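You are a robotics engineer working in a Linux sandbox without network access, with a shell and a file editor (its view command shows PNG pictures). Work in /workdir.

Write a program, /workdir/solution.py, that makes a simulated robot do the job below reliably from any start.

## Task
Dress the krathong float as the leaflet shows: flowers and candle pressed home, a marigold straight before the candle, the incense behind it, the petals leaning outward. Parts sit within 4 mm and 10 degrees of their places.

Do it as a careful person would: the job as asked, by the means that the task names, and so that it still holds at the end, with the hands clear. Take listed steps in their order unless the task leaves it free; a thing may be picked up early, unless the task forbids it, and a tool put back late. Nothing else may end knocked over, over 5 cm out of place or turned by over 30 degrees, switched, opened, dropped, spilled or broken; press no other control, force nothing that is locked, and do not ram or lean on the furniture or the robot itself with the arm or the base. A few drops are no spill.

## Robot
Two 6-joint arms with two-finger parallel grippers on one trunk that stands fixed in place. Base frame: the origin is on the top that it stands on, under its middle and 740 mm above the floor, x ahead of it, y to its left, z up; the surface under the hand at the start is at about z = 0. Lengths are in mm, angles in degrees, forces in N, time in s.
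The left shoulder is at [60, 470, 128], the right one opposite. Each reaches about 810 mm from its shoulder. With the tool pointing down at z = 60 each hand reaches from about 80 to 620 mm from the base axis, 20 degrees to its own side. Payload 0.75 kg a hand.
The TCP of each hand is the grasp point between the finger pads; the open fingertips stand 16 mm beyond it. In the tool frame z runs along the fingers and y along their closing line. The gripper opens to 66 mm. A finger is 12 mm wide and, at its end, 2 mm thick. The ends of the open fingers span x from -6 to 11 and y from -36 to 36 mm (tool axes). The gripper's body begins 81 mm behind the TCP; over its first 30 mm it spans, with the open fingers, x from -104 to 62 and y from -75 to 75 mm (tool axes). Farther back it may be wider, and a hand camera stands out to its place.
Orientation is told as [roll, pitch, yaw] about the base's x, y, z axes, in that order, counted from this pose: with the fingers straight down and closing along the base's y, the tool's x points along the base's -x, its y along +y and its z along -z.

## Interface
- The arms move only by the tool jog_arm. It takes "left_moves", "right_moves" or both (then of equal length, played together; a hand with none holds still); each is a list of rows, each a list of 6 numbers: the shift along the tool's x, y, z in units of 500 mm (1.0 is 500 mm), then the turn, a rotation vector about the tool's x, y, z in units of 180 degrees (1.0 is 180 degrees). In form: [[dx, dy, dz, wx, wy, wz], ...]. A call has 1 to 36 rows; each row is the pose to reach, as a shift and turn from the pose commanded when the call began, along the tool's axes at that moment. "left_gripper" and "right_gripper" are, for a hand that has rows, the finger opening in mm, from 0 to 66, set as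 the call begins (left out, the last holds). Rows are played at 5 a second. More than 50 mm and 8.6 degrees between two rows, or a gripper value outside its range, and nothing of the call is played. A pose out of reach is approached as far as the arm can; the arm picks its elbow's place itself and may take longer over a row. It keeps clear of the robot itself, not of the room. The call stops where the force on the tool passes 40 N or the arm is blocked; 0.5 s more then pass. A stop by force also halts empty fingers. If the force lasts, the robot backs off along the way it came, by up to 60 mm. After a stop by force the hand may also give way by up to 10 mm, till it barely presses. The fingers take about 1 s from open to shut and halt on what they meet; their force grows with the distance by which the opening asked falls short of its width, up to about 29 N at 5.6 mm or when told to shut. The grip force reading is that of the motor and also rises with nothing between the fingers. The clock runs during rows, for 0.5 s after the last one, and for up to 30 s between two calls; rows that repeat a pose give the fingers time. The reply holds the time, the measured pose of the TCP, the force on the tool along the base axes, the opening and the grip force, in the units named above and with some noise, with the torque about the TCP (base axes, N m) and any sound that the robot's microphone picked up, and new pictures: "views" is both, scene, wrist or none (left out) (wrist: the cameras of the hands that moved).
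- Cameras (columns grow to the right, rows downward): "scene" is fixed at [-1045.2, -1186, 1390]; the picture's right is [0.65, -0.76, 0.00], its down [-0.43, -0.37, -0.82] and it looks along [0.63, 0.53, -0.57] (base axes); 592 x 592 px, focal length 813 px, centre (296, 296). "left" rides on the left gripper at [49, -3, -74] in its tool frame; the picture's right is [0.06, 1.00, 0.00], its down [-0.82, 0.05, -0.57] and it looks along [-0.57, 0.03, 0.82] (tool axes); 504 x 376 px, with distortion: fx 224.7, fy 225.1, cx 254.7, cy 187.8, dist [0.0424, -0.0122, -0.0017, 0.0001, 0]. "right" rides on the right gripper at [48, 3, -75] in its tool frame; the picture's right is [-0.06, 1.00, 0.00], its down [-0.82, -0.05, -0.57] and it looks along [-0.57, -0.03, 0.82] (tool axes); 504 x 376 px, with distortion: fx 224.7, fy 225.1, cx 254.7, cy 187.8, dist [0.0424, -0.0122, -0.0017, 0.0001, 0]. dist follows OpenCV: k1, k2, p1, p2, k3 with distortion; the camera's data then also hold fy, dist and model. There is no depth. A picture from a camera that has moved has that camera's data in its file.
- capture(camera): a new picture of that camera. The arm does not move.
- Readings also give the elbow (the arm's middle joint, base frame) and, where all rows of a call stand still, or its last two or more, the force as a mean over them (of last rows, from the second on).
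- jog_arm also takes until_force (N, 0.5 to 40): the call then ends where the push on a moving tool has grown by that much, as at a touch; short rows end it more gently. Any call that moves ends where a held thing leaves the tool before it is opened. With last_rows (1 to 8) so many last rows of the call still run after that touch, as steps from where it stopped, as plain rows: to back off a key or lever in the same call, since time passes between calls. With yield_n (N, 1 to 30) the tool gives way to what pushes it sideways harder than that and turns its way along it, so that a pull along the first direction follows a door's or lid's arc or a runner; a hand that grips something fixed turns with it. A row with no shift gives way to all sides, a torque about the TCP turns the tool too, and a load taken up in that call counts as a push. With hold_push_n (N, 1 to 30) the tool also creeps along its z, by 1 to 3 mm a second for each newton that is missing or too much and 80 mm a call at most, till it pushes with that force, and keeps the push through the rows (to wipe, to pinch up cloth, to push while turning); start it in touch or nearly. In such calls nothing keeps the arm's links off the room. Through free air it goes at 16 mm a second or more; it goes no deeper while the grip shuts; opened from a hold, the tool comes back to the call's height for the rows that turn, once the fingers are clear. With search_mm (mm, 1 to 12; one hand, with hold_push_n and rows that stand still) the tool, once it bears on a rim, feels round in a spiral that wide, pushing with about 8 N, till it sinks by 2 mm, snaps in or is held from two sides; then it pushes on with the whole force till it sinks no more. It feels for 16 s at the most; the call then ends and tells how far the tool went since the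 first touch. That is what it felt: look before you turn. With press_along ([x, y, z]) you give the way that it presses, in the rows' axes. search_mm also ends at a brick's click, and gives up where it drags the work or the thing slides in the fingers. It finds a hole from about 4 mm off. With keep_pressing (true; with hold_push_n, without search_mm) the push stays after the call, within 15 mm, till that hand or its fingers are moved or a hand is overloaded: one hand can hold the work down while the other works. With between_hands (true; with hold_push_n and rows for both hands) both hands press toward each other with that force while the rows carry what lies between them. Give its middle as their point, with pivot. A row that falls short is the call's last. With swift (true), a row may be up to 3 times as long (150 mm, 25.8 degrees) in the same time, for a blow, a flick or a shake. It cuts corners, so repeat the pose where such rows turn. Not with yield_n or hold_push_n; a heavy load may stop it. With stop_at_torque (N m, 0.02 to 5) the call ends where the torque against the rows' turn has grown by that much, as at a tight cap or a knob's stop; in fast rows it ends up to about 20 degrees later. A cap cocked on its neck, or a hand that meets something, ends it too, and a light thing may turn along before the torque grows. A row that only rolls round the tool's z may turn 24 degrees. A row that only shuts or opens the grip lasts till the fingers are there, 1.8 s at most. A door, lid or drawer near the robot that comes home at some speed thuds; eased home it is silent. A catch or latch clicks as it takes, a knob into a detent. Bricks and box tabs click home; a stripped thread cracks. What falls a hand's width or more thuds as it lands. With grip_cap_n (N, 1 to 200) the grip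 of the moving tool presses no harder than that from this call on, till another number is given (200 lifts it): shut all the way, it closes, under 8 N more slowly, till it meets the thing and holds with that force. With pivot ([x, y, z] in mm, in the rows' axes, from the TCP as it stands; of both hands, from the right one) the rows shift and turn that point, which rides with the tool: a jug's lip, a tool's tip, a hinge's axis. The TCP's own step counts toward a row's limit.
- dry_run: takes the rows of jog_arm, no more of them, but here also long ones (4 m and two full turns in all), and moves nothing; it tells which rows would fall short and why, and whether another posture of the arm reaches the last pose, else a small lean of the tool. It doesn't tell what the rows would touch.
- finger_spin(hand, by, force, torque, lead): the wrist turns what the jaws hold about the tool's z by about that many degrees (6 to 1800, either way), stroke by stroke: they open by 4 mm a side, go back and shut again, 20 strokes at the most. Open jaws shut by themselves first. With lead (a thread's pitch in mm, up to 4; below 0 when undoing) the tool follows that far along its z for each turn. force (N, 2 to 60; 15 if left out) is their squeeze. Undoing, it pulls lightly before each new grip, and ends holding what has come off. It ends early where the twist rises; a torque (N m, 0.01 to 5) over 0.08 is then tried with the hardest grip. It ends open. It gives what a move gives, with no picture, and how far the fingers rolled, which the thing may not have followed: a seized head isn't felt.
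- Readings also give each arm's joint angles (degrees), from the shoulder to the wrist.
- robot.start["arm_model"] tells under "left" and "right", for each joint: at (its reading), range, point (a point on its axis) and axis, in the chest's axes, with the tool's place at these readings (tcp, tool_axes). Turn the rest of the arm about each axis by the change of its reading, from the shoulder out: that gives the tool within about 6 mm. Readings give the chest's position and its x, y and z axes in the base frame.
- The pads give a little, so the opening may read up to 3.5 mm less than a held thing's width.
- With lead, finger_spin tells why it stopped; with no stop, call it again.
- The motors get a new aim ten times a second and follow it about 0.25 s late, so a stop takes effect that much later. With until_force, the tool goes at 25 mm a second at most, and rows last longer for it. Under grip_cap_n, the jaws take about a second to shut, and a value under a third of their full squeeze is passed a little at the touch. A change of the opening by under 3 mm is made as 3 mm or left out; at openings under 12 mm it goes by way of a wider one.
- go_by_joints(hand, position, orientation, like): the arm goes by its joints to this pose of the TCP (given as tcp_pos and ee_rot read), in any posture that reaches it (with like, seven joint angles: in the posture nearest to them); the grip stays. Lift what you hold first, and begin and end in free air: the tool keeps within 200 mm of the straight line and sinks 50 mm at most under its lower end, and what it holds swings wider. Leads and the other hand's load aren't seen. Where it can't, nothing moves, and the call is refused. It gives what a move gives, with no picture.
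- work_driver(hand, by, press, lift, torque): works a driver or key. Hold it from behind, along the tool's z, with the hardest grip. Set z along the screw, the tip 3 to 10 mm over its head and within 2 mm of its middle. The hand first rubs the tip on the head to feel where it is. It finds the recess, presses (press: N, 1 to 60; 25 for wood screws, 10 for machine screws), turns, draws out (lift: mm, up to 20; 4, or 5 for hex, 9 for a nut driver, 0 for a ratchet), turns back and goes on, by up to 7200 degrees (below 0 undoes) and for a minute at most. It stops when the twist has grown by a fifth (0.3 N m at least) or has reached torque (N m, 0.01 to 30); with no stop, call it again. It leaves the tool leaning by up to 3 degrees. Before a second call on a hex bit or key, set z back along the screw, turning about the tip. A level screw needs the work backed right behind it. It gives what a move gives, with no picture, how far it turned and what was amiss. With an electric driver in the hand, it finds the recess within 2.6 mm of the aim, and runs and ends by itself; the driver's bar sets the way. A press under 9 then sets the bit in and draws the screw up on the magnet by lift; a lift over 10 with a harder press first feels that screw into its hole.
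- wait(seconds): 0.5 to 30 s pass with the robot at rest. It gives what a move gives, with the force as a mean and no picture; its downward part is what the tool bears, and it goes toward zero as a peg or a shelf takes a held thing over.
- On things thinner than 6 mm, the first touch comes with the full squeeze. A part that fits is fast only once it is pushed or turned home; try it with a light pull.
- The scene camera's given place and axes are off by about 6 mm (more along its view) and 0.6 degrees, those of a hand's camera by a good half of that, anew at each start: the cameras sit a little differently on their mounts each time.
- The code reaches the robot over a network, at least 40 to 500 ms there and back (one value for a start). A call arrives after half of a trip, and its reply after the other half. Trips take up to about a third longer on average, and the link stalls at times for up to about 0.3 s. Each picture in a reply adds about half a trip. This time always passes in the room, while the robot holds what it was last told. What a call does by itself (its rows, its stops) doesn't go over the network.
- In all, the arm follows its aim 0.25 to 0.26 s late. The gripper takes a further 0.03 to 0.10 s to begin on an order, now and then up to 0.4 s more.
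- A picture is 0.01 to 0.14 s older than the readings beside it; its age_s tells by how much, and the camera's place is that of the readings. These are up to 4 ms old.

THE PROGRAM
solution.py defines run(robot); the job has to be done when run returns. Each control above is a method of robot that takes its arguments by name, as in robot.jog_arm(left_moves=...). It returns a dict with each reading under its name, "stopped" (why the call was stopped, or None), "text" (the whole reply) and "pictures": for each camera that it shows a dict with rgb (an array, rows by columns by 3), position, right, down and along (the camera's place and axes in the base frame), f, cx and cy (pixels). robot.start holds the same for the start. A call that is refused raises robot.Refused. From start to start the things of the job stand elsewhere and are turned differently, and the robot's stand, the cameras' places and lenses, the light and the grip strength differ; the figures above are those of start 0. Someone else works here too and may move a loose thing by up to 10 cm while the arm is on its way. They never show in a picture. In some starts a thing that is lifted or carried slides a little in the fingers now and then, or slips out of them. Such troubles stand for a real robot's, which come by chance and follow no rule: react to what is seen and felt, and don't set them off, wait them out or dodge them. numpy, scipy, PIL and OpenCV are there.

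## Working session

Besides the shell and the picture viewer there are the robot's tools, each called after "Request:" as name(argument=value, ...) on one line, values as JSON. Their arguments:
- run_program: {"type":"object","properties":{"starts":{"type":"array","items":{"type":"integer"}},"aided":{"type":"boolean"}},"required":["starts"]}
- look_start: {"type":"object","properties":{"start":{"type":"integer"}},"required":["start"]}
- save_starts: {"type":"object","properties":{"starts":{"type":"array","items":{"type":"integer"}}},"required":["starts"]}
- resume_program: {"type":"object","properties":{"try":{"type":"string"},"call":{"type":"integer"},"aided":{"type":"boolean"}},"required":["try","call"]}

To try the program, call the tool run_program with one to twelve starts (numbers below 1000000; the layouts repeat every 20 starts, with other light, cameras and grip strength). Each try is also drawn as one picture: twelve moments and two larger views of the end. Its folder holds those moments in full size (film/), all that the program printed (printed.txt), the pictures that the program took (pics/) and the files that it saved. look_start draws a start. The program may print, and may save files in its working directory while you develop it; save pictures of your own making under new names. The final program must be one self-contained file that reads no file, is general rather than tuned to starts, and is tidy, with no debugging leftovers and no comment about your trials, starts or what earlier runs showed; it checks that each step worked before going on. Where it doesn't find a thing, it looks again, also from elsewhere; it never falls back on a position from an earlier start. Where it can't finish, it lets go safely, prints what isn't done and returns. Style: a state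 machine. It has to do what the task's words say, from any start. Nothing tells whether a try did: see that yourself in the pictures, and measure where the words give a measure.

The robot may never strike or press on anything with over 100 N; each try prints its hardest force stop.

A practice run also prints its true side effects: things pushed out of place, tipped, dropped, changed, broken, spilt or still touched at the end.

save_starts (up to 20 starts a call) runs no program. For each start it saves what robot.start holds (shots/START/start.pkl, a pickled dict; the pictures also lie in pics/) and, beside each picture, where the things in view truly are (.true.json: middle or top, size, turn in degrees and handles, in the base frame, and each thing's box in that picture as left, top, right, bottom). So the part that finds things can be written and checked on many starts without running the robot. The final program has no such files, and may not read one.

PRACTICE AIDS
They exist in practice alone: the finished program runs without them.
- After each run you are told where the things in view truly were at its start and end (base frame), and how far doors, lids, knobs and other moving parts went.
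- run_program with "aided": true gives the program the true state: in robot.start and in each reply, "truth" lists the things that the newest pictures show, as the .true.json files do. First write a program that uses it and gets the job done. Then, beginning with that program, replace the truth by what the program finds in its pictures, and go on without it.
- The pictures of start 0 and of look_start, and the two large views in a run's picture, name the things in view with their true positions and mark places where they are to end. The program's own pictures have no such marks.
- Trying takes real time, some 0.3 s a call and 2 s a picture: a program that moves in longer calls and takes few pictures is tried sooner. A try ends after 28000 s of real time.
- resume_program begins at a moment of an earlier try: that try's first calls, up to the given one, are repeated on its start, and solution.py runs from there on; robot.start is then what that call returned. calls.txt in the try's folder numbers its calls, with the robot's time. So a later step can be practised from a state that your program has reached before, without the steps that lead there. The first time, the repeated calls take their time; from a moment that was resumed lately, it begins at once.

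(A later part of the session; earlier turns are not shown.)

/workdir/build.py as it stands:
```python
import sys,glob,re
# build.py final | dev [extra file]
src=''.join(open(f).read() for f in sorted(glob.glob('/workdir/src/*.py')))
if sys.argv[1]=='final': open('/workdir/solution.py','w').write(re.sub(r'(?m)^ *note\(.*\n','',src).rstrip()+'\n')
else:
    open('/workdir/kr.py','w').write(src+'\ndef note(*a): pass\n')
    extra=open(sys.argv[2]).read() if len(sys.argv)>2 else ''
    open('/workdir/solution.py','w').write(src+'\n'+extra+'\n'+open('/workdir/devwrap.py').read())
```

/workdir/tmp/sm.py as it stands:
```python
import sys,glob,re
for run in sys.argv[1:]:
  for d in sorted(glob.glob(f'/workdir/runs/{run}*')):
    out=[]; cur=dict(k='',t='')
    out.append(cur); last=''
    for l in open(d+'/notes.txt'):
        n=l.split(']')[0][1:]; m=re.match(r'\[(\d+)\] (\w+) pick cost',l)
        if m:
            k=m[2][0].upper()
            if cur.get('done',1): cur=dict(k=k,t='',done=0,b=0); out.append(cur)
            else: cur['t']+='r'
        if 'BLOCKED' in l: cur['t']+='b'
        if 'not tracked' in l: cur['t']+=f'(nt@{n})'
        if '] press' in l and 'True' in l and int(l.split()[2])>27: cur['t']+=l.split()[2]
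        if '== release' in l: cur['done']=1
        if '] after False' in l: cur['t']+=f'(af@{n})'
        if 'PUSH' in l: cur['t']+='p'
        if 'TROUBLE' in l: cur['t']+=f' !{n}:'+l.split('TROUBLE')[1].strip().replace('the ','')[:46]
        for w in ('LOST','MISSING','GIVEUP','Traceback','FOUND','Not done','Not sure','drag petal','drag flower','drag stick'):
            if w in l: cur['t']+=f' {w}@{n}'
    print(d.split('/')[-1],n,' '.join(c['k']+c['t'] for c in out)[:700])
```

Request:
run_program(starts=[712,713,714,715,716,717,718,719,720,721,722,723])

```text
start 712: the program ran to its end; ended at 1016 s after 551 calls; force stops 0; side effects: none; picture: runs/066_start712/film.png
truly, at the start (base frame, mm): banana trunk slice middle [404.0, 121.0, 18.0], turned 151.0 degrees; folded leaf petal middle [269.0, 394.0, 50.0], turned -87.0 degrees; folded leaf petal middle [274.0, 304.0, 50.0], turned -87.0 degrees; folded leaf petal middle [327.0, 397.0, 50.0], turned -87.0 degrees; folded leaf petal middle [331.0, 307.0, 50.0], turned -87.0 degrees; folded leaf petal middle [385.0, 400.0, 50.0], turned -87.0 degrees; folded leaf petal middle [389.0, 310.0, 50.0], turned -87.0 degrees; folded leaf petal middle [443.0, 402.0, 50.0], turned -87.0 degrees; folded leaf petal middle [447.0, 313.0, 50.0], turned -87.0 degrees; incense stick middle [237.0, -242.0, 74.0], turned -89.0 degrees; incense stick middle [287.0, -241.0, 74.0], turned -89.0 degrees; incense stick middle [337.0, -241.0, 74.0], turned -89.0 degrees; marigold flower middle [296.0, -73.0, 28.0], turned -80.0 degrees; globe amaranth flower middle [305.0, -127.0, 27.0], turned -80.0 degrees; marigold flower middle [350.0, -63.0, 28.0], turned -80.0 degrees; globe amaranth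 flower middle [359.0, -117.0, 27.0], turned -80.0 degrees
truly, at the end (base frame, mm): banana trunk slice middle [246.0, 107.0, 18.0], turned 137.0 degrees; folded leaf petal middle [217.0, 25.0, 60.0], turned -20.0 degrees; folded leaf petal middle [328.0, 76.0, 60.0], turned 70.0 degrees; folded leaf petal middle [168.0, 70.0, 60.0], turned -65.0 degrees; folded leaf petal middle [165.0, 136.0, 60.0], turned -110.0 degrees; folded leaf petal middle [283.0, 28.0, 60.0], turned 25.0 degrees; folded leaf petal middle [210.0, 185.0, 60.0], turned -155.0 degrees; folded leaf petal middle [325.0, 143.0, 60.0], turned 115.0 degrees; folded leaf petal middle [277.0, 188.0, 60.0], turned 160.0 degrees; incense stick middle [233.0, 97.0, 84.0], turned 100.0 degrees; incense stick middle [223.0, 107.0, 84.0], turned 55.0 degrees; incense stick middle [254.0, 89.0, 84.0], turned 145.0 degrees; marigold flower middle [207.0, 143.0, 38.0], turned -31.0 degrees; globe amaranth flower middle [244.0, 160.0, 37.0], turned 18.0 degrees; marigold flower middle [282.0, 146.0, 38.0], turned -51.0 degrees; globe amaranth flower middle [299.0, 109.0, 37.0], turned 65.0 degrees

start 713: the program ran to its end; ended at 1143 s after 684 calls; force stops 0; side effects: none; picture: runs/066_start713/film.png
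truly, at the start (base frame, mm): banana trunk slice middle [321.0, 42.0, 18.0], turned -29.0 degrees; folded leaf petal middle [239.0, 386.0, 50.0], turned -118.0 degrees; folded leaf petal middle [196.0, 307.0, 50.0], turned -118.0 degrees; folded leaf petal middle [290.0, 359.0, 50.0], turned -118.0 degrees; folded leaf petal middle [248.0, 279.0, 50.0], turned -118.0 degrees; folded leaf petal middle [341.0, 332.0, 50.0], turned -118.0 degrees; folded leaf petal middle [299.0, 252.0, 50.0], turned -118.0 degrees; folded leaf petal middle [392.0, 304.0, 50.0], turned -118.0 degrees; folded leaf petal middle [350.0, 225.0, 50.0], turned -118.0 degrees; incense stick middle [385.0, -346.0, 74.0], turned -83.0 degrees; incense stick middle [435.0, -340.0, 74.0], turned -83.0 degrees; marigold flower middle [257.0, -175.0, 28.0], turned -92.0 degrees; globe amaranth flower middle [255.0, -230.0, 27.0], turned -92.0 degrees; marigold flower middle [312.0, -177.0, 28.0], turned -92.0 degrees; globe amaranth flower middle [310.0, -232.0, 27.0], turned -92.0 degrees; marigold flower middle [367.0, -179.0, 28.0], turned -92.0 degrees
truly, at the end (base frame, mm): banana trunk slice middle [297.0, -4.0, 18.0], turned -30.0 degrees; folded leaf petal middle [239.0, 386.0, 50.0], turned -118.0 degrees; folded leaf petal middle [196.0, 307.0, 50.0], turned -118.0 degrees; folded leaf petal middle [290.0, 359.0, 50.0], turned -118.0 degrees; folded leaf petal middle [248.0, 279.0, 50.0], turned -118.0 degrees; folded leaf petal middle [341.0, 332.0, 50.0], turned -118.0 degrees; folded leaf petal middle [299.0, 252.0, 50.0], turned -118.0 degrees; folded leaf petal middle [392.0, 304.0, 50.0], turned -118.0 degrees; folded leaf petal middle [350.0, 225.0, 50.0], turned -118.0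 degrees; incense stick middle [286.0, 18.0, 84.0], turned 3.0 degrees; incense stick middle [310.0, 12.0, 84.0], turned 128.0 degrees; incense stick middle [483.0, -334.0, 74.0], turned -83.0 degrees; globe amaranth flower middle [246.0, -18.0, 37.0], turned 122.0 degrees; marigold flower middle [343.0, -30.0, 38.0], turned -112.0 degrees; globe amaranth flower middle [348.0, 10.0, 37.0], turned 86.0 degrees; marigold flower middle [251.0, 22.0, 38.0], turned -129.0 degrees
Not done: 1 x incense not set in the slice.
Not done: 8 x petal not set in the slice.
Gave up: a part does not go in.

start 714: the program ran to its end; ended at 919 s after 589 calls; force stops 0; side effects: none; picture: runs/066_start714/film.png
truly, at the start (base frame, mm): banana trunk slice middle [255.0, 78.0, 18.0], turned 104.0 degrees; folded leaf petal middle [205.0, 431.0, 50.0], turned -106.0 degrees; folded leaf petal middle [180.0, 344.0, 50.0], turned -106.0 degrees; folded leaf petal middle [261.0, 414.0, 50.0], turned -106.0 degrees; folded leaf petal middle [236.0, 328.0, 50.0], turned -106.0 degrees; folded leaf petal middle [317.0, 398.0, 50.0], turned -106.0 degrees; folded leaf petal middle [292.0, 312.0, 50.0], turned -106.0 degrees; folded leaf petal middle [372.0, 382.0, 50.0], turned -106.0 degrees; folded leaf petal middle [347.0, 296.0, 50.0], turned -106.0 degrees; incense stick middle [275.0, -270.0, 74.0], turned -99.0 degrees; incense stick middle [324.0, -277.0, 74.0], turned -99.0 degrees; incense stick middle [374.0, -285.0, 74.0], turned -99.0 degrees; marigold flower middle [264.0, -72.0, 28.0], turned -95.0 degrees; globe amaranth flower middle [260.0, -127.0, 27.0], turned -95.0 degrees; marigold flower middle [319.0, -77.0, 28.0], turned -95.0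 degrees; globe amaranth flower middle [315.0, -132.0, 27.0], turned -95.0 degrees
truly, at the end (base frame, mm): banana trunk slice middle [222.0, 104.0, 18.0], turned 96.0 degrees; folded leaf petal middle [200.0, 431.0, 50.0], turned -106.0 degrees; folded leaf petal middle [263.0, 28.0, 60.0], turned 29.0 degrees; folded leaf petal middle [146.0, 62.0, 60.0], turned -61.0 degrees; folded leaf petal middle [305.0, 80.0, 60.0], turned 74.0 degrees; folded leaf petal middle [179.0, 180.0, 60.0], turned -151.0 degrees; folded leaf petal middle [138.0, 128.0, 60.0], turned -106.0 degrees; folded leaf petal middle [246.0, 188.0, 60.0], turned 164.0 degrees; folded leaf petal middle [298.0, 146.0, 60.0], turned 119.0 degrees; incense stick middle [214.0, 82.0, 84.0], turned -155.0 degrees; incense stick middle [199.0, 101.0, 84.0], turned 156.0 degrees; incense stick middle [204.0, 121.0, 84.0], turned 123.0 degrees; marigold flower middle [216.0, 157.0, 38.0], turned 175.0 degrees; globe amaranth flower middle [255.0, 146.0, 37.0], turned -151.0 degrees; marigold flower middle [169.0, 98.0, 38.0], turned -48.0 degrees; globe amaranth flower middle [189.0, 63.0, 37.0], turned -50.0 degrees
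Not done: 1 x petal not set in the slice.
Gave up: no petal can be reached.

start 715: the program ran to its end; ended at 949 s after 618 calls; force stops 0; side effects: none; picture: runs/066_start715/film.png
truly, at the start (base frame, mm): banana trunk slice middle [216.0, 136.0, 18.0], turned 109.0 degrees; folded leaf petal middle [194.0, 407.0, 50.0], turned -84.0 degrees; folded leaf petal middle [204.0, 318.0, 50.0], turned -84.0 degrees; folded leaf petal middle [252.0, 414.0, 50.0], turned -84.0 degrees; folded leaf petal middle [261.0, 324.0, 50.0], turned -84.0 degrees; folded leaf petal middle [309.0, 420.0, 50.0], turned -84.0 degrees; folded leaf petal middle [319.0, 330.0, 50.0], turned -84.0 degrees; folded leaf petal middle [367.0, 426.0, 50.0], turned -84.0 degrees; folded leaf petal middle [377.0, 337.0, 50.0], turned -84.0 degrees; incense stick middle [225.0, -247.0, 74.0], turned -73.0 degrees; incense stick middle [273.0, -232.0, 74.0], turned -73.0 degrees; incense stick middle [321.0, -217.0, 74.0], turned -73.0 degrees; marigold flower middle [182.0, -50.0, 28.0], turned -83.0 degrees; globe amaranth flower middle [189.0, -104.0, 27.0], turned -83.0 degrees; marigold flower middle [237.0, -43.0, 28.0], turned -83.0 degrees; globe amaranth flower middle [243.0, -98.0, 27.0], turned -83.0 degrees
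truly, at the end (base frame, mm): banana trunk slice middle [231.0, 80.0, 18.0], turned 112.0 degrees; folded leaf petal middle [230.0, -7.0, 60.0], turned 0.0 degrees; folded leaf petal middle [292.0, 19.0, 60.0], turned 45.0 degrees; folded leaf petal middle [170.0, 19.0, 60.0], turned -45.0 degrees; folded leaf petal middle [318.0, 79.0, 60.0], turned 90.0 degrees; folded leaf petal middle [144.0, 80.0, 60.0], turned -90.0 degrees; folded leaf petal middle [170.0, 142.0, 60.0], turned -135.0 degrees; folded leaf petal middle [293.0, 141.0, 60.0], turned 135.0 degrees; folded leaf petal middle [231.0, 167.0, 60.0], turned 180.0 degrees; incense stick middle [230.0, 58.0, 84.0], turned -120.0 degrees; incense stick middle [214.0, 76.0, 84.0], turned 180.0 degrees; incense stick middle [213.0, 96.0, 84.0], turned 180.0 degrees; marigold flower middle [211.0, 129.0, 38.0], turned -170.0 degrees; globe amaranth flower middle [182.0, 101.0, 37.0], turned 178.0 degrees; marigold flower middle [182.0, 60.0, 38.0], turned 25.0 degrees; globe amaranth flower middle [252.0, 129.0, 37.0], turned 26.0 degrees

start 716: the program ran to its end; ended at 868 s after 571 calls; force stops 0; side effects: none; picture: runs/066_start716/film.png
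truly, at the start (base frame, mm): banana trunk slice middle [230.0, -2.0, 18.0], turned -7.0 degrees; folded leaf petal middle [284.0, 389.0, 50.0], turned -115.0 degrees; folded leaf petal middle [247.0, 308.0, 50.0], turned -115.0 degrees; folded leaf petal middle [337.0, 365.0, 50.0], turned -115.0 degrees; folded leaf petal middle [299.0, 283.0, 50.0], turned -115.0 degrees; folded leaf petal middle [390.0, 340.0, 50.0], turned -115.0 degrees; folded leaf petal middle [352.0, 259.0, 50.0], turned -115.0 degrees; folded leaf petal middle [442.0, 316.0, 50.0], turned -115.0 degrees; folded leaf petal middle [404.0, 234.0, 50.0], turned -115.0 degrees; incense stick middle [377.0, -355.0, 74.0], turned -100.0 degrees; incense stick middle [426.0, -364.0, 74.0], turned -100.0 degrees; incense stick middle [476.0, -372.0, 74.0], turned -100.0 degrees; marigold flower middle [190.0, -173.0, 28.0], turned -79.0 degrees; globe amaranth flower middle [200.0, -227.0, 27.0], turned -79.0 degrees; marigold flower middle [244.0, -163.0, 28.0], turned -79.0 degrees; globe amaranth flower middle [254.0, -217.0, 27.0], turned -79.0 degrees
truly, at the end (base frame, mm): banana trunk slice middle [190.0, 88.0, 18.0], turned -20.0 degrees; folded leaf petal middle [194.0, 1.0, 60.0], turned 3.0 degrees; folded leaf petal middle [132.0, 23.0, 60.0], turned -42.0 degrees; folded leaf petal middle [254.0, 29.0, 60.0], turned 48.0 degrees; folded leaf petal middle [125.0, 146.0, 60.0], turned -132.0 degrees; folded leaf petal middle [103.0, 84.0, 60.0], turned -87.0 degrees; folded leaf petal middle [185.0, 175.0, 60.0], turned -177.0 degrees; folded leaf petal middle [276.0, 92.0, 60.0], turned 93.0 degrees; folded leaf petal middle [248.0, 152.0, 60.0], turned 138.0 degrees; incense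 stick middle [211.0, 90.0, 84.0], turned 138.0 degrees; incense stick middle [192.0, 105.0, 84.0], turned -54.0 degrees; incense stick middle [178.0, 108.0, 84.0], turned 174.0 degrees; marigold flower middle [207.0, 138.0, 38.0], turned -146.0 degrees; globe amaranth flower middle [142.0, 65.0, 37.0], turned 99.0 degrees; marigold flower middle [172.0, 38.0, 38.0], turned 18.0 degrees; globe amaranth flower middle [212.0, 40.0, 37.0], turned 101.0 degrees

start 717: the program ran to its end; ended at 622 s after 414 calls; force stops 1, the hardest at 43 N; side effects: none; picture: runs/066_start717/film.png
truly, at the start (base frame, mm): banana trunk slice middle [299.0, 20.0, 18.0], turned -117.0 degrees; folded leaf petal middle [312.0, 302.0, 50.0], turned -68.0 degrees; folded leaf petal middle [346.0, 219.0, 50.0], turned -68.0 degrees; folded leaf petal middle [366.0, 324.0, 50.0], turned -68.0 degrees; folded leaf petal middle [400.0, 240.0, 50.0], turned -68.0 degrees; folded leaf petal middle [420.0, 345.0, 50.0], turned -68.0 degrees; folded leaf petal middle [453.0, 262.0, 50.0], turned -68.0 degrees; folded leaf petal middle [474.0, 367.0, 50.0], turned -68.0 degrees; folded leaf petal middle [507.0, 284.0, 50.0], turned -68.0 degrees; incense stick middle [363.0, -314.0, 74.0], turned -115.0 degrees; incense stick middle [408.0, -336.0, 74.0], turned -115.0 degrees; marigold flower middle [203.0, -153.0, 28.0], turned -90.0 degrees; globe amaranth flower middle [203.0, -208.0, 27.0], turned -90.0 degrees; marigold flower middle [258.0, -153.0, 28.0], turned -90.0 degrees; globe amaranth flower middle [258.0, -208.0, 27.0], turned -90.0 degrees; marigold flower middle [313.0, -153.0, 28.0], turned -90.0 degrees
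truly, at the end (base frame, mm): banana trunk slice middle [248.0, -1.0, 18.0], turned -119.0 degrees; folded leaf petal middle [312.0, 302.0, 50.0], turned -68.0 degrees; folded leaf petal middle [346.0, 219.0, 50.0], turned -68.0 degrees; folded leaf petal middle [366.0, 324.0, 50.0], turned -68.0 degrees; folded leaf petal middle [400.0, 240.0, 50.0], turned -68.0 degrees; folded leaf petal middle [420.0, 345.0, 50.0], turned -68.0 degrees; folded leaf petal middle [453.0, 262.0, 50.0], turned -68.0 degrees; folded leaf petal middle [474.0, 367.0, 50.0], turned -68.0 degrees; folded leaf petal middle [507.0, 284.0, 50.0], turned -68.0 degrees; incense stick middle [269.0, 11.0, 84.0], turned 136.0 degrees; incense stick middle [266.0, -9.0, 84.0], turned 58.0 degrees; incense stick middle [431.0, -352.0, 87.0], turned 25.0 degrees; globe amaranth flower middle [299.0, 13.0, 37.0], turned -112.0 degrees; marigold flower middle [222.0, -48.0, 38.0], turned 73.0 degrees; globe amaranth flower middle [263.0, -52.0, 37.0], turned 3.0 degrees; marigold flower middle [294.0, -27.0, 38.0], turned 160.0 degrees
Not done: 1 x incense not set in the slice.
Not done: 8 x petal not set in the slice.
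Gave up: there is no incense in the rack.

start 718: the program ran to its end; ended at 989 s after 609 calls; force stops 0; side effects: none; picture: runs/066_start718/film.png
truly, at the start (base frame, mm): banana trunk slice middle [193.0, 91.0, 18.0], turned -69.0 degrees; folded leaf petal middle [182.0, 396.0, 50.0], turned -84.0 degrees; folded leaf petal middle [191.0, 307.0, 50.0], turned -84.0 degrees; folded leaf petal middle [240.0, 402.0, 50.0], turned -84.0 degrees; folded leaf petal middle [249.0, 313.0, 50.0], turned -84.0 degrees; folded leaf petal middle [298.0, 408.0, 50.0], turned -84.0 degrees; folded leaf petal middle [307.0, 318.0, 50.0], turned -84.0 degrees; folded leaf petal middle [355.0, 414.0, 50.0], turned -84.0 degrees; folded leaf petal middle [364.0, 324.0, 50.0], turned -84.0 degrees; incense stick middle [192.0, -291.0, 74.0], turned -127.0 degrees; incense stick middle [232.0, -321.0, 74.0], turned -127.0 degrees; incense stick middle [272.0, -351.0, 74.0], turned -127.0 degrees; marigold flower middle [162.0, -81.0, 28.0], turned -88.0 degrees; globe amaranth flower middle [165.0, -136.0, 27.0], turned -88.0 degrees; marigold flower middle [217.0, -79.0, 28.0], turned -88.0 degrees; globe amaranth flower middle [220.0, -134.0, 27.0], turned -88.0 degrees
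truly, at the end (base frame, mm): banana trunk slice middle [251.0, 111.0, 18.0], turned -63.0 degrees; folded leaf petal middle [257.0, 24.0, 60.0], turned 5.0 degrees; folded leaf petal middle [317.0, 54.0, 60.0], turned 50.0 degrees; folded leaf petal middle [194.0, 45.0, 60.0], turned -40.0 degrees; folded leaf petal middle [337.0, 118.0, 60.0], turned 95.0 degrees; folded leaf petal middle [164.0, 103.0, 60.0], turned -85.0 degrees; folded leaf petal middle [308.0, 176.0, 60.0], turned 140.0 degrees; folded leaf petal middle [185.0, 167.0, 60.0], turned -130.0 degrees; folded leaf petal middle [244.0, 197.0, 60.0], turned -175.0 degrees; incense stick middle [257.0, 135.0, 84.0], turned 80.0 degrees; incense stick middle [264.0, 118.0, 84.0], turned 100.0 degrees; incense stick middle [266.0, 100.0, 84.0], turned 65.0 degrees; marigold flower middle [298.0, 135.0, 38.0], turned 129.0 degrees; globe amaranth flower middle [200.0, 127.0, 37.0], turned -165.0 degrees; marigold flower middle [204.0, 87.0, 38.0], turned 30.0 degrees; globe amaranth flower middle [301.0, 94.0, 37.0], turned 60.0 degrees

start 719: the program ran to its end; ended at 1186 s after 652 calls; force stops 1, the hardest at 42 N; side effects: none; picture: runs/066_start719/film.png
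truly, at the start (base frame, mm): banana trunk slice middle [360.0, 90.0, 18.0], turned -121.0 degrees; folded leaf petal middle [244.0, 347.0, 50.0], turned -69.0 degrees; folded leaf petal middle [276.0, 263.0, 50.0], turned -69.0 degrees; folded leaf petal middle [298.0, 368.0, 50.0], turned -69.0 degrees; folded leaf petal middle [330.0, 284.0, 50.0], turned -69.0 degrees; folded leaf petal middle [352.0, 389.0, 50.0], turned -69.0 degrees; folded leaf petal middle [384.0, 305.0, 50.0], turned -69.0 degrees; folded leaf petal middle [411.0, 397.0, 28.0], turned -68.0 degrees; folded leaf petal middle [438.0, 326.0, 50.0], turned -69.0 degrees; incense stick middle [350.0, -291.0, 74.0], turned -71.0 degrees; incense stick middle [397.0, -275.0, 74.0], turned -71.0 degrees; incense stick middle [445.0, -259.0, 74.0], turned -71.0 degrees; marigold flower middle [223.0, -119.0, 28.0], turned -87.0 degrees; globe amaranth flower middle [226.0, -174.0, 27.0], turned -87.0 degrees; marigold flower middle [277.0, -116.0, 28.0], turned -87.0 degrees; globe amaranth flower middle [280.0, -171.0, 27.0], turned -87.0 degrees
truly, at the end (base frame, mm): banana trunk slice middle [233.0, 104.0, 18.0], turned -137.0 degrees; folded leaf petal middle [264.0, 22.0, 60.0], turned 21.0 degrees; folded leaf petal middle [152.0, 73.0, 60.0], turned -69.0 degrees; folded leaf petal middle [314.0, 134.0, 60.0], turned 111.0 degrees; folded leaf petal middle [312.0, 68.0, 60.0], turned 66.0 degrees; folded leaf petal middle [203.0, 185.0, 60.0], turned -159.0 degrees; folded leaf petal middle [153.0, 139.0, 60.0], turned -114.0 degrees; folded leaf petal middle [197.0, 24.0, 60.0], turned -24.0 degrees; incense stick middle [248.0, 93.0, 84.0], turned -165.0 degrees; incense stick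 middle [254.0, 110.0, 84.0], turned -84.0 degrees; incense stick middle [231.0, 84.0, 84.0], turned -114.0 degrees; marigold flower middle [271.0, 140.0, 38.0], turned 103.0 degrees; globe amaranth flower middle [286.0, 102.0, 37.0], turned 156.0 degrees; marigold flower middle [194.0, 67.0, 38.0], turned -29.0 degrees; globe amaranth flower middle [231.0, 51.0, 37.0], turned 11.0 degrees; marigold flower middle [269.0, 65.0, 39.0], turned -179.0 degrees

start 720: the program ran to its end; ended at 1271 s after 756 calls; force stops 0; side effects: none; picture: runs/066_start720/film.png
truly, at the start (base frame, mm): banana trunk slice middle [354.0, 21.0, 18.0], turned -28.0 degrees; folded leaf petal middle [256.0, 346.0, 28.0], turned 93.0 degrees; folded leaf petal middle [244.0, 240.0, 50.0], turned -90.0 degrees; folded leaf petal middle [302.0, 330.0, 50.0], turned -90.0 degrees; folded leaf petal middle [302.0, 240.0, 50.0], turned -90.0 degrees; folded leaf petal middle [360.0, 330.0, 50.0], turned -90.0 degrees; folded leaf petal middle [360.0, 240.0, 50.0], turned -90.0 degrees; folded leaf petal middle [418.0, 330.0, 50.0], turned -90.0 degrees; folded leaf petal middle [418.0, 240.0, 50.0], turned -90.0 degrees; incense stick middle [360.0, -359.0, 74.0], turned -61.0 degrees; incense stick middle [403.0, -335.0, 74.0], turned -61.0 degrees; marigold flower middle [241.0, -152.0, 28.0], turned -98.0 degrees; globe amaranth flower middle [233.0, -207.0, 27.0], turned -98.0 degrees; marigold flower middle [296.0, -161.0, 28.0], turned -98.0 degrees; globe amaranth flower middle [288.0, -215.0, 27.0], turned -98.0 degrees; marigold flower middle [350.0, -169.0, 28.0], turned -98.0 degrees
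truly, at the end (base frame, mm): banana trunk slice middle [217.0, 98.0, 18.0], turned -30.0 degrees; folded leaf petal middle [270.0, 29.0, 60.0], turned 38.0 degrees; folded leaf petal middle [205.0, 12.0, 60.0], turned -7.0 degrees; folded leaf petal middle [303.0, 86.0, 60.0], turned 83.0 degrees; folded leaf petal middle [148.0, 44.0, 60.0], turned -52.0 degrees; folded leaf petal middle [285.0, 151.0, 60.0], turned 128.0 degrees; folded leaf petal middle [130.0, 109.0, 60.0], turned -97.0 degrees; folded leaf petal middle [228.0, 184.0, 60.0], turned 173.0 degrees; folded leaf petal middle [164.0, 167.0, 60.0], turned -142.0 degrees; incense stick middle [203.0, 118.0, 84.0], turned 173.0 degrees; incense stick middle [225.0, 111.0, 84.0], turned -59.0 degrees; incense stick middle [241.0, 96.0, 84.0], turned -6.0 degrees; marigold flower middle [171.0, 124.0, 38.0], turned -108.0 degrees; globe amaranth flower middle [165.0, 84.0, 37.0], turned 121.0 degrees; marigold flower middle [263.0, 71.0, 38.0], turned 25.0 degrees; globe amaranth flower middle [230.0, 46.0, 37.0], turned 28.0 degrees

start 721: the program ran to its end; ended at 894 s after 564 calls; force stops 0; side effects: none; picture: runs/066_start721/film.png
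truly, at the start (base frame, mm): banana trunk slice middle [243.0, 61.0, 18.0], turned 148.0 degrees; folded leaf petal middle [274.0, 422.0, 50.0], turned -115.0 degrees; folded leaf petal middle [236.0, 340.0, 50.0], turned -115.0 degrees; folded leaf petal middle [326.0, 397.0, 50.0], turned -115.0 degrees; folded leaf petal middle [288.0, 316.0, 50.0], turned -115.0 degrees; folded leaf petal middle [379.0, 373.0, 50.0], turned -115.0 degrees; folded leaf petal middle [341.0, 291.0, 50.0], turned -115.0 degrees; folded leaf petal middle [431.0, 348.0, 50.0], turned -115.0 degrees; folded leaf petal middle [393.0, 267.0, 50.0], turned -115.0 degrees; incense stick middle [252.0, -302.0, 74.0], turned -79.0 degrees; incense stick middle [301.0, -293.0, 74.0], turned -79.0 degrees; incense stick middle [350.0, -283.0, 74.0], turned -79.0 degrees; marigold flower middle [194.0, -130.0, 28.0], turned -83.0 degrees; globe amaranth flower middle [201.0, -184.0, 27.0], turned -83.0 degrees; marigold flower middle [249.0, -123.0, 28.0], turned -83.0 degrees; globe amaranth flower middle [256.0, -177.0, 27.0], turned -83.0 degrees
truly, at the end (base frame, mm): banana trunk slice middle [232.0, 114.0, 18.0], turned 142.0 degrees; folded leaf petal middle [210.0, 31.0, 60.0], turned -15.0 degrees; folded leaf petal middle [157.0, 71.0, 60.0], turned -60.0 degrees; folded leaf petal middle [276.0, 39.0, 60.0], turned 30.0 degrees; folded leaf petal middle [149.0, 138.0, 60.0], turned -105.0 degrees; folded leaf petal middle [316.0, 91.0, 60.0], turned 75.0 degrees; folded leaf petal middle [190.0, 190.0, 60.0], turned -150.0 degrees; folded leaf petal middle [308.0, 157.0, 60.0], turned 120.0 degrees; folded leaf petal middle [256.0, 198.0, 60.0], turned 165.0 degrees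; incense stick middle [235.0, 94.0, 84.0], turned -90.0 degrees; incense stick middle [218.0, 97.0, 84.0], turned 135.0 degrees; incense stick middle [214.0, 119.0, 84.0], turned 45.0 degrees; marigold flower middle [265.0, 156.0, 38.0], turned -165.0 degrees; globe amaranth flower middle [180.0, 108.0, 37.0], turned 113.0 degrees; marigold flower middle [200.0, 73.0, 38.0], turned -74.0 degrees; globe amaranth flower middle [239.0, 62.0, 37.0], turned 116.0 degrees

start 722: the program ran to its end; ended at 900 s after 571 calls; force stops 0; side effects: none; picture: runs/066_start722/film.png
truly, at the start (base frame, mm): banana trunk slice middle [270.0, 68.0, 18.0], turned 80.0 degrees; folded leaf petal middle [181.0, 343.0, 50.0], turned -101.0 degrees; folded leaf petal middle [165.0, 254.0, 50.0], turned -101.0 degrees; folded leaf petal middle [239.0, 332.0, 50.0], turned -101.0 degrees; folded leaf petal middle [222.0, 243.0, 50.0], turned -101.0 degrees; folded leaf petal middle [296.0, 321.0, 50.0], turned -101.0 degrees; folded leaf petal middle [279.0, 233.0, 50.0], turned -101.0 degrees; folded leaf petal middle [353.0, 311.0, 50.0], turned -101.0 degrees; folded leaf petal middle [336.0, 222.0, 50.0], turned -101.0 degrees; incense stick middle [259.0, -296.0, 74.0], turned -67.0 degrees; incense stick middle [305.0, -277.0, 74.0], turned -67.0 degrees; incense stick middle [351.0, -257.0, 74.0], turned -67.0 degrees; marigold flower middle [258.0, -122.0, 28.0], turned -89.0 degrees; globe amaranth flower middle [259.0, -177.0, 27.0], turned -89.0 degrees; marigold flower middle [313.0, -121.0, 28.0], turned -89.0 degrees; globe amaranth flower middle [314.0, -176.0, 27.0], turned -89.0 degrees
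truly, at the end (base frame, mm): banana trunk slice middle [217.0, 95.0, 18.0], turned 74.0 degrees; folded leaf petal middle [227.0, 8.0, 60.0], turned 7.0 degrees; folded leaf petal middle [285.0, 40.0, 60.0], turned 52.0 degrees; folded leaf petal middle [163.0, 27.0, 60.0], turned -38.0 degrees; folded leaf petal middle [131.0, 84.0, 60.0], turned -83.0 degrees; folded leaf petal middle [149.0, 148.0, 60.0], turned -128.0 degrees; folded leaf petal middle [303.0, 104.0, 60.0], turned 97.0 degrees; folded leaf petal middle [206.0, 181.0, 60.0], turned -173.0 degrees; incense stick middle [197.0, 82.0, 84.0], turned 107.0 degrees; incense stick middle [195.0, 100.0, 84.0], turned 82.0 degrees; incense stick middle [214.0, 113.0, 84.0], turned 22.0 degrees; marigold flower middle [232.0, 146.0, 38.0], turned 178.0 degrees; globe amaranth flower middle [243.0, 48.0, 37.0], turned 137.0 degrees; marigold flower middle [166.0, 109.0, 38.0], turned 28.0 degrees; marigold flower middle [203.0, 44.0, 38.0], turned 17.0 degrees; globe amaranth flower middle [191.0, 141.0, 37.0], turned 53.0 degrees

start 723: the program ran to its end; ended at 1037 s after 556 calls; force stops 0; side effects: none; picture: runs/066_start723/film.png
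truly, at the start (base frame, mm): banana trunk slice middle [201.0, 23.0, 18.0], turned 131.0 degrees; folded leaf petal middle [147.0, 294.0, 50.0], turned -73.0 degrees; folded leaf petal middle [173.0, 208.0, 50.0], turned -73.0 degrees; folded leaf petal middle [203.0, 311.0, 50.0], turned -73.0 degrees; folded leaf petal middle [229.0, 225.0, 50.0], turned -73.0 degrees; folded leaf petal middle [258.0, 328.0, 50.0], turned -73.0 degrees; folded leaf petal middle [284.0, 241.0, 50.0], turned -73.0 degrees; folded leaf petal middle [314.0, 344.0, 50.0], turned -73.0 degrees; folded leaf petal middle [340.0, 258.0, 50.0], turned -73.0 degrees; incense stick middle [269.0, -354.0, 74.0], turned -91.0 degrees; incense stick middle [319.0, -355.0, 74.0], turned -91.0 degrees; incense stick middle [369.0, -356.0, 74.0], turned -91.0 degrees; marigold flower middle [141.0, -176.0, 28.0], turned -89.0 degrees; globe amaranth flower middle [141.0, -231.0, 27.0], turned -89.0 degrees; marigold flower middle [196.0, -175.0, 28.0], turned -89.0 degrees; globe amaranth flower middle [196.0, -230.0, 27.0], turned -89.0 degrees
truly, at the end (base frame, mm): banana trunk slice middle [222.0, 83.0, 18.0], turned 122.0 degrees; folded leaf petal middle [237.0, -3.0, 60.0], turned 10.0 degrees; folded leaf petal middle [308.0, 97.0, 60.0], turned 100.0 degrees; folded leaf petal middle [136.0, 68.0, 60.0], turned -80.0 degrees; folded leaf petal middle [172.0, 12.0, 60.0], turned -35.0 degrees; folded leaf petal middle [293.0, 32.0, 60.0], turned 55.0 degrees; folded leaf petal middle [151.0, 133.0, 60.0], turned -125.0 degrees; folded leaf petal middle [272.0, 153.0, 60.0], turned 145.0 degrees; folded leaf petal middle [207.0, 168.0, 60.0], turned -170.0 degrees; incense stick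 middle [217.0, 61.0, 84.0], turned -110.0 degrees; incense stick middle [209.0, 75.0, 84.0], turned -144.0 degrees; incense stick middle [199.0, 90.0, 84.0], turned 154.0 degrees; marigold flower middle [194.0, 128.0, 38.0], turned -135.0 degrees; globe amaranth flower middle [273.0, 71.0, 37.0], turned -127.0 degrees; marigold flower middle [250.0, 38.0, 38.0], turned 20.0 degrees; globe amaranth flower middle [170.0, 95.0, 37.0], turned 5.0 degrees
```

```bash
cd /workdir
python build.py dev
```

```text
(no output)
```

Request:
run_program(starts=[713,714,717,719], aided=true)

```text
start 713: the program ran to its end; ended at 1460 s after 866 calls; force stops 0; side effects: none; picture: runs/067_start713/film.png
truly, at the start (base frame, mm): banana trunk slice middle [321.0, 42.0, 18.0], turned -29.0 degrees; folded leaf petal middle [239.0, 386.0, 50.0], turned -118.0 degrees; folded leaf petal middle [196.0, 307.0, 50.0], turned -118.0 degrees; folded leaf petal middle [290.0, 359.0, 50.0], turned -118.0 degrees; folded leaf petal middle [248.0, 279.0, 50.0], turned -118.0 degrees; folded leaf petal middle [341.0, 332.0, 50.0], turned -118.0 degrees; folded leaf petal middle [299.0, 252.0, 50.0], turned -118.0 degrees; folded leaf petal middle [392.0, 304.0, 50.0], turned -118.0 degrees; folded leaf petal middle [350.0, 225.0, 50.0], turned -118.0 degrees; incense stick middle [385.0, -346.0, 74.0], turned -83.0 degrees; incense stick middle [435.0, -340.0, 74.0], turned -83.0 degrees; marigold flower middle [257.0, -175.0, 28.0], turned -92.0 degrees; globe amaranth flower middle [255.0, -230.0, 27.0], turned -92.0 degrees; marigold flower middle [312.0, -177.0, 28.0], turned -92.0 degrees; globe amaranth flower middle [310.0, -232.0, 27.0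], turned -92.0 degrees; marigold flower middle [367.0, -179.0, 28.0], turned -92.0 degrees
truly, at the end (base frame, mm): banana trunk slice middle [244.0, 117.0, 18.0], turned -20.0 degrees; folded leaf petal middle [247.0, 30.0, 60.0], turned 2.0 degrees; folded leaf petal middle [185.0, 53.0, 60.0], turned -43.0 degrees; folded leaf petal middle [307.0, 58.0, 60.0], turned 47.0 degrees; folded leaf petal middle [181.0, 176.0, 60.0], turned -133.0 degrees; folded leaf petal middle [331.0, 120.0, 60.0], turned 92.0 degrees; folded leaf petal middle [241.0, 204.0, 60.0], turned -178.0 degrees; folded leaf petal middle [303.0, 181.0, 60.0], turned 137.0 degrees; incense stick middle [228.0, 134.0, 84.0], turned 14.0 degrees; incense stick middle [249.0, 132.0, 84.0], turned 154.0 degrees; incense stick middle [485.0, -336.0, 74.0], turned -84.0 degrees; marigold flower middle [262.0, 167.0, 38.0], turned 107.0 degrees; globe amaranth flower middle [196.0, 95.0, 37.0], turned 132.0 degrees; marigold flower middle [294.0, 99.0, 38.0], turned 36.0 degrees; globe amaranth flower middle [292.0, 139.0, 37.0], turned 88.0 degrees; marigold flower middle [194.0, 135.0, 38.0], turned 124.0 degrees
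[864] == choose
[864] == finish

start 714: the program ran to its end; ended at 966 s after 605 calls; force stops 0; side effects: none; picture: runs/067_start714/film.png
truly, at the start (base frame, mm): banana trunk slice middle [255.0, 78.0, 18.0], turned 104.0 degrees; folded leaf petal middle [205.0, 431.0, 50.0], turned -106.0 degrees; folded leaf petal middle [180.0, 344.0, 50.0], turned -106.0 degrees; folded leaf petal middle [261.0, 414.0, 50.0], turned -106.0 degrees; folded leaf petal middle [236.0, 328.0, 50.0], turned -106.0 degrees; folded leaf petal middle [317.0, 398.0, 50.0], turned -106.0 degrees; folded leaf petal middle [292.0, 312.0, 50.0], turned -106.0 degrees; folded leaf petal middle [372.0, 382.0, 50.0], turned -106.0 degrees; folded leaf petal middle [347.0, 296.0, 50.0], turned -106.0 degrees; incense stick middle [275.0, -270.0, 74.0], turned -99.0 degrees; incense stick middle [324.0, -277.0, 74.0], turned -99.0 degrees; incense stick middle [374.0, -285.0, 74.0], turned -99.0 degrees; marigold flower middle [264.0, -72.0, 28.0], turned -95.0 degrees; globe amaranth flower middle [260.0, -127.0, 27.0], turned -95.0 degrees; marigold flower middle [319.0, -77.0, 28.0], turned -95.0 degrees; globe amaranth flower middle [315.0, -132.0, 27.0], turned -95.0 degrees
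truly, at the end (base frame, mm): banana trunk slice middle [224.0, 108.0, 18.0], turned 98.0 degrees; folded leaf petal middle [202.0, 24.0, 60.0], turned -14.0 degrees; folded leaf petal middle [150.0, 64.0, 60.0], turned -59.0 degrees; folded leaf petal middle [269.0, 34.0, 60.0], turned 31.0 degrees; folded leaf petal middle [140.0, 130.0, 60.0], turned -104.0 degrees; folded leaf petal middle [299.0, 152.0, 60.0], turned 121.0 degrees; folded leaf petal middle [308.0, 87.0, 60.0], turned 76.0 degrees; folded leaf petal middle [246.0, 192.0, 60.0], turned 166.0 degrees; folded leaf petal middle [180.0, 183.0, 60.0], turned -149.0 degrees; incense stick middle [211.0, 90.0, 84.0], turned 178.0 degrees; incense stick middle [207.0, 102.0, 84.0], turned 166.0 degrees; incense stick middle [206.0, 124.0, 84.0], turned 159.0 degrees; marigold flower middle [217.0, 161.0, 38.0], turned -160.0 degrees; globe amaranth flower middle [256.0, 151.0, 37.0], turned -149.0 degrees; marigold flower middle [172.0, 101.0, 38.0], turned -47.0 degrees; globe amaranth flower middle [192.0, 66.0, 37.0], turned -50.0 degrees
[603] == choose
[603] == finish

start 717: the program ran to its end; ended at 864 s after 558 calls; force stops 0; side effects: none; picture: runs/067_start717/film.png
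truly, at the start (base frame, mm): banana trunk slice middle [299.0, 20.0, 18.0], turned -117.0 degrees; folded leaf petal middle [312.0, 302.0, 50.0], turned -68.0 degrees; folded leaf petal middle [346.0, 219.0, 50.0], turned -68.0 degrees; folded leaf petal middle [366.0, 324.0, 50.0], turned -68.0 degrees; folded leaf petal middle [400.0, 240.0, 50.0], turned -68.0 degrees; folded leaf petal middle [420.0, 345.0, 50.0], turned -68.0 degrees; folded leaf petal middle [453.0, 262.0, 50.0], turned -68.0 degrees; folded leaf petal middle [474.0, 367.0, 50.0], turned -68.0 degrees; folded leaf petal middle [507.0, 284.0, 50.0], turned -68.0 degrees; incense stick middle [363.0, -314.0, 74.0], turned -115.0 degrees; incense stick middle [408.0, -336.0, 74.0], turned -115.0 degrees; marigold flower middle [203.0, -153.0, 28.0], turned -90.0 degrees; globe amaranth flower middle [203.0, -208.0, 27.0], turned -90.0 degrees; marigold flower middle [258.0, -153.0, 28.0], turned -90.0 degrees; globe amaranth flower middle [258.0, -208.0, 27.0], turned -90.0 degrees; marigold flower middle [313.0, -153.0, 28.0], turned -90.0 degrees
truly, at the end (base frame, mm): banana trunk slice middle [210.0, 104.0, 18.0], turned -136.0 degrees; folded leaf petal middle [243.0, 24.0, 60.0], turned 22.0 degrees; folded leaf petal middle [129.0, 71.0, 60.0], turned -68.0 degrees; folded leaf petal middle [289.0, 70.0, 60.0], turned 67.0 degrees; folded leaf petal middle [177.0, 185.0, 60.0], turned -158.0 degrees; folded leaf petal middle [290.0, 136.0, 60.0], turned 112.0 degrees; folded leaf petal middle [244.0, 184.0, 60.0], turned 157.0 degrees; folded leaf petal middle [176.0, 24.0, 60.0], turned -23.0 degrees; incense stick middle [231.0, 112.0, 84.0], turned 82.0 degrees; incense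 stick middle [220.0, 93.0, 84.0], turned 52.0 degrees; incense stick middle [209.0, 84.0, 84.0], turned -146.0 degrees; marigold flower middle [173.0, 142.0, 38.0], turned -146.0 degrees; globe amaranth flower middle [263.0, 104.0, 37.0], turned -131.0 degrees; marigold flower middle [172.0, 67.0, 38.0], turned 56.0 degrees; globe amaranth flower middle [209.0, 51.0, 37.0], turned -13.0 degrees; marigold flower middle [247.0, 141.0, 38.0], turned 105.0 degrees
[557] == choose
[557] == finish

start 719: the program ran to its end; ended at 1073 s after 609 calls; force stops 0; side effects: none; picture: runs/067_start719/film.png
truly, at the start (base frame, mm): banana trunk slice middle [360.0, 90.0, 18.0], turned -121.0 degrees; folded leaf petal middle [244.0, 347.0, 50.0], turned -69.0 degrees; folded leaf petal middle [276.0, 263.0, 50.0], turned -69.0 degrees; folded leaf petal middle [298.0, 368.0, 50.0], turned -69.0 degrees; folded leaf petal middle [330.0, 284.0, 50.0], turned -69.0 degrees; folded leaf petal middle [352.0, 389.0, 50.0], turned -69.0 degrees; folded leaf petal middle [384.0, 305.0, 50.0], turned -69.0 degrees; folded leaf petal middle [411.0, 397.0, 28.0], turned -68.0 degrees; folded leaf petal middle [438.0, 326.0, 50.0], turned -69.0 degrees; incense stick middle [350.0, -291.0, 74.0], turned -71.0 degrees; incense stick middle [397.0, -275.0, 74.0], turned -71.0 degrees; incense stick middle [445.0, -259.0, 74.0], turned -71.0 degrees; marigold flower middle [223.0, -119.0, 28.0], turned -87.0 degrees; globe amaranth flower middle [226.0, -174.0, 27.0], turned -87.0 degrees; marigold flower middle [277.0, -116.0, 28.0], turned -87.0 degrees; globe amaranth flower middle [280.0, -171.0, 27.0], turned -87.0 degrees
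truly, at the end (base frame, mm): banana trunk slice middle [225.0, 98.0, 18.0], turned -125.0 degrees; folded leaf petal middle [206.0, 13.0, 60.0], turned -13.0 degrees; folded leaf petal middle [140.0, 116.0, 60.0], turned -103.0 degrees; folded leaf petal middle [152.0, 51.0, 60.0], turned -58.0 degrees; folded leaf petal middle [310.0, 79.0, 60.0], turned 77.0 degrees; folded leaf petal middle [299.0, 144.0, 60.0], turned 122.0 degrees; folded leaf petal middle [179.0, 171.0, 60.0], turned -148.0 degrees; folded leaf petal middle [272.0, 25.0, 60.0], turned 32.0 degrees; folded leaf petal middle [245.0, 182.0, 60.0], turned 167.0 degrees; incense stick middle [239.0, 84.0, 84.0], turned -163.0 degrees; incense stick middle [243.0, 104.0, 84.0], turned -73.0 degrees; incense stick middle [223.0, 74.0, 84.0], turned -118.0 degrees; marigold flower middle [256.0, 141.0, 38.0], turned 116.0 degrees; globe amaranth flower middle [277.0, 107.0, 37.0], turned -177.0 degrees; marigold flower middle [194.0, 55.0, 38.0], turned -73.0 degrees; globe amaranth flower middle [234.0, 46.0, 37.0], turned -107.0 degrees
[608] == choose
[608] == finish
```

```bash
cd /workdir/tmp && python sm.py 067; head -3 ../runs/066_start717/calls.txt; grep -n "incense pick cost" ../runs/067_start713/notes.txt | cut -c1-150 | head -8; awk -F'[][]' '$2>=355 && $2<=400' ../runs/067_start713/notes.txt | grep -v "agree\|creep\|probe" | cut -c1-150
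```

```text
067_start713 864  M M M M A A A A C I I I(nt@316)r(nt@320)rr(nt@326)r(nt@330)r(nt@334)r(nt@338)r(nt@342)r(nt@346)r(nt@350)r(nt@354)r(nt@358)r(nt@362)r(nt@366)r(nt@370)rr(nt@376)r(nt@380)r(nt@384)r(nt@388)r(nt@392)r(nt@396)r(nt@400)r(nt@404)r(nt@408)r(nt@412)r(nt@416)r(nt@420)r(nt@424)r(nt@428)r(nt@432)r(nt@436)r(nt@440)r(nt@444)r(nt@448)r(nt@452)rr(nt@458)r(nt@462)r(nt@466)r(nt@470)r(nt@474)rr(nt@480)r(nt@484)r(nt@488)r(nt@492)r(nt@496)r(nt@500)r(nt@504)r(nt@508)r(nt@512)r(nt@516)r(nt@520)r(nt@524)r(nt@528)rr(nt@534)r(nt@538)r(nt@542)r(nt@546)r(nt@550)r(nt@554)r(nt@558)r(nt@562)r(nt@566)rr(nt@572)r(nt@576)r(nt@580)r(nt@584)r(nt@588)r(nt@592)r(nt@596)r(nt@600)r(nt@604)r(nt@608)r(nt@612)r(nt@616)r(nt@620)r(nt@
067_start714 603  M M M31 M A A A A Cb I I Ibbb P P P P P P P P drag petal@572r
067_start717 557  M M M M A A A A C I I I P P P P P P P P
067_start719 608  M M M M A A A A C Ibbb I I FOUND@386 P P P P P P P
1 3.2 s jog_arm
2 6.0 s jog_arm
3 6.1 s capture
410:[262] incense pick cost 0.02 [ 379.1 -347.6    4. ] [ 34.2  11.6 105.9 -23.3  80.  131.7] 91.12
453:[288] incense pick cost 0.29 [ 430.  -342.6    4. ] [ 30.9  19.3  94.3 -24.   82.4 127.3] 91.12
495:[314] incense pick cost 0.07 [ 481.9 -339.     4. ] [ 23.2   6.9 112.5 -22.   37.8  44.1] 91.12
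505:[318] incense pick cost 0.06 [ 480.1 -338.5    4. ] [ 25.9   8.5 110.3 -27.9  43.6  60.9] 91.12
515:[322] incense pick cost 0.06 [ 479.8 -339.1    4. ] [ 25.8   8.4 110.4 -27.9  43.6  60.9] 91.12
523:[324] incense pick cost 0.03 [ 475.5 -334.9    4. ] [ 25.6   7.1 112.2 -26.1  41.   54.8] 91.12
535:[328] incense pick cost 0.05 [ 479.5 -335.6    4. ] [ 26.3   8.6 110.1 -28.   43.8  61.1] 91.12
545:[332] incense pick cost 0.05 [ 479.5 -337.2    4. ] [ 26.1   8.5 110.2 -28.   43.7  61.1] 91.12
[356] stick rack [ 404.8 -347.9] 6.4 trim [ 0.7 -0.9 -0.2] n 95 doubt [1.68, 1.54, 1.28, 0.41, 0.43, 0.24]
[356] == pick
[356] incense pick cost 0.06 [ 479.4 -339.6    4. ] [ 25.7   8.3 110.5 -27.9  43.5  60.8] 91.12
[358] rack not tracked
[360] stick rack [ 404.7 -348. ] 6.3 trim [ 0.1 -0.9 -0.2] n 84 doubt [1.8, 1.58, 1.45, 0.44, 0.44, 0.31]
[360] == pick
[360] incense pick cost 0.06 [ 479.3 -339.7    4. ] [ 25.8   8.3 110.5 -27.9  43.6  60.9] 91.12
[362] rack not tracked
[364] stick rack [ 404.8 -348. ] 6.4 trim [ 0.5 -0.9 -0.2] n 98 doubt [1.7, 1.53, 1.29, 0.41, 0.43, 0.24]
[364] == pick
[364] incense pick cost 0.06 [ 479.4 -339.6    4. ] [ 25.7   8.3 110.5 -27.9  43.5  60.8] 91.12
[366] rack not tracked
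[368] stick rack [ 405.  -348.1] 6.3 trim [ 0.  -0.9 -0.2] n 87 doubt [1.77, 1.56, 1.46, 0.43, 0.44, 0.3]
[368] == pick
[368] incense pick cost 0.06 [ 479.6 -339.8    4. ] [ 25.7   8.4 110.5 -27.9  43.6  60.9] 91.12
[370] rack not tracked
[372] stick rack [ 405.1 -348. ] 6.3 trim [ 0.1 -0.9 -0.2] n 83 doubt [1.73, 1.58, 1.42, 0.44, 0.44, 0.3]
[372] == pick
[372] incense pick cost 0.06 [ 479.7 -339.9    4. ] [ 25.7   8.4 110.4 -27.9  43.6  60.9] 91.12
[374] stick rack [ 468.1 -260.2] -84.2 trim [-1.1  2.4 -1. ] n 56 doubt [2.01, 0.86, 1.86, 0.3, 0.59, 0.93]
[374] moved [ -4.    5.1   0.   -0.   -0.  -90.5] shown 0.84
[374] == pick
[374] incense pick cost 0.03 [ 475.7 -334.8    4. ] [ 25.6   7.2 112.1 -26.1  41.   54.7] 91.12
[376] rack not tracked
[378] stick rack [ 404.1 -345.3] 6.5 trim [-0.1 -0.2 -0.1] n 89 doubt [2.81, 1.94, 1.25, 0.52, 0.61, 0.34]
[378] == pick
[378] incense pick cost 0.05 [ 478.6 -336.8    4. ] [ 26.2   8.4 110.4 -28.   43.7  61.1] 91.12
[380] rack not tracked
[382] stick rack [ 404.5 -346.3] 6.4 trim [ 0.2 -0.4 -0.1] n 71 doubt [1.76, 1.7, 1.43, 0.47, 0.44, 0.29]
[382] == pick
[382] incense pick cost 0.05 [ 479. -338.    4.] [ 26.    8.4 110.4 -28.   43.7  61.1] 91.12
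[384] rack not tracked
[386] stick rack [ 404.8 -347. ] 6.4 trim [ 0.2 -0.7 -0.2] n 87 doubt [1.72, 1.6, 1.37, 0.43, 0.44, 0.26]
[386] == pick
[386] incense pick cost 0.05 [ 479.3 -338.7    4. ] [ 25.9   8.4 110.4 -27.9  43.6  60.9] 91.12
[388] rack not tracked
[390] stick rack [ 404.9 -347.4] 6.4 trim [ 0.8 -0.8 -0.2] n 105 doubt [1.77, 1.59, 1.26, 0.42, 0.43, 0.23]
[390] == pick
[390] incense pick cost 0.06 [ 479.4 -339.1    4. ] [ 25.8   8.4 110.4 -27.9  43.6  60.8] 91.12
[392] rack not tracked
[394] stick rack [ 405. -348.] 6.3 trim [ 0.4 -0.9 -0.3] n 97 doubt [1.72, 1.51, 1.36, 0.41, 0.43, 0.26]
[394] == pick
[394] incense pick cost 0.06 [ 479.6 -339.7    4. ] [ 25.7   8.4 110.5 -27.9  43.6  60.9] 91.12
[396] rack not tracked
[398] stick rack [ 405.3 -348.1] 6.4 trim [ 0.9 -1.  -0.2] n 114 doubt [1.74, 1.52, 1.27, 0.4, 0.44, 0.24]
[398] == pick
[398] incense pick cost 0.06 [ 479.8 -339.8    4. ] [ 25.7   8.4 110.4 -27.9  43.6  60.8] 91.12
[400] rack not tracked
```

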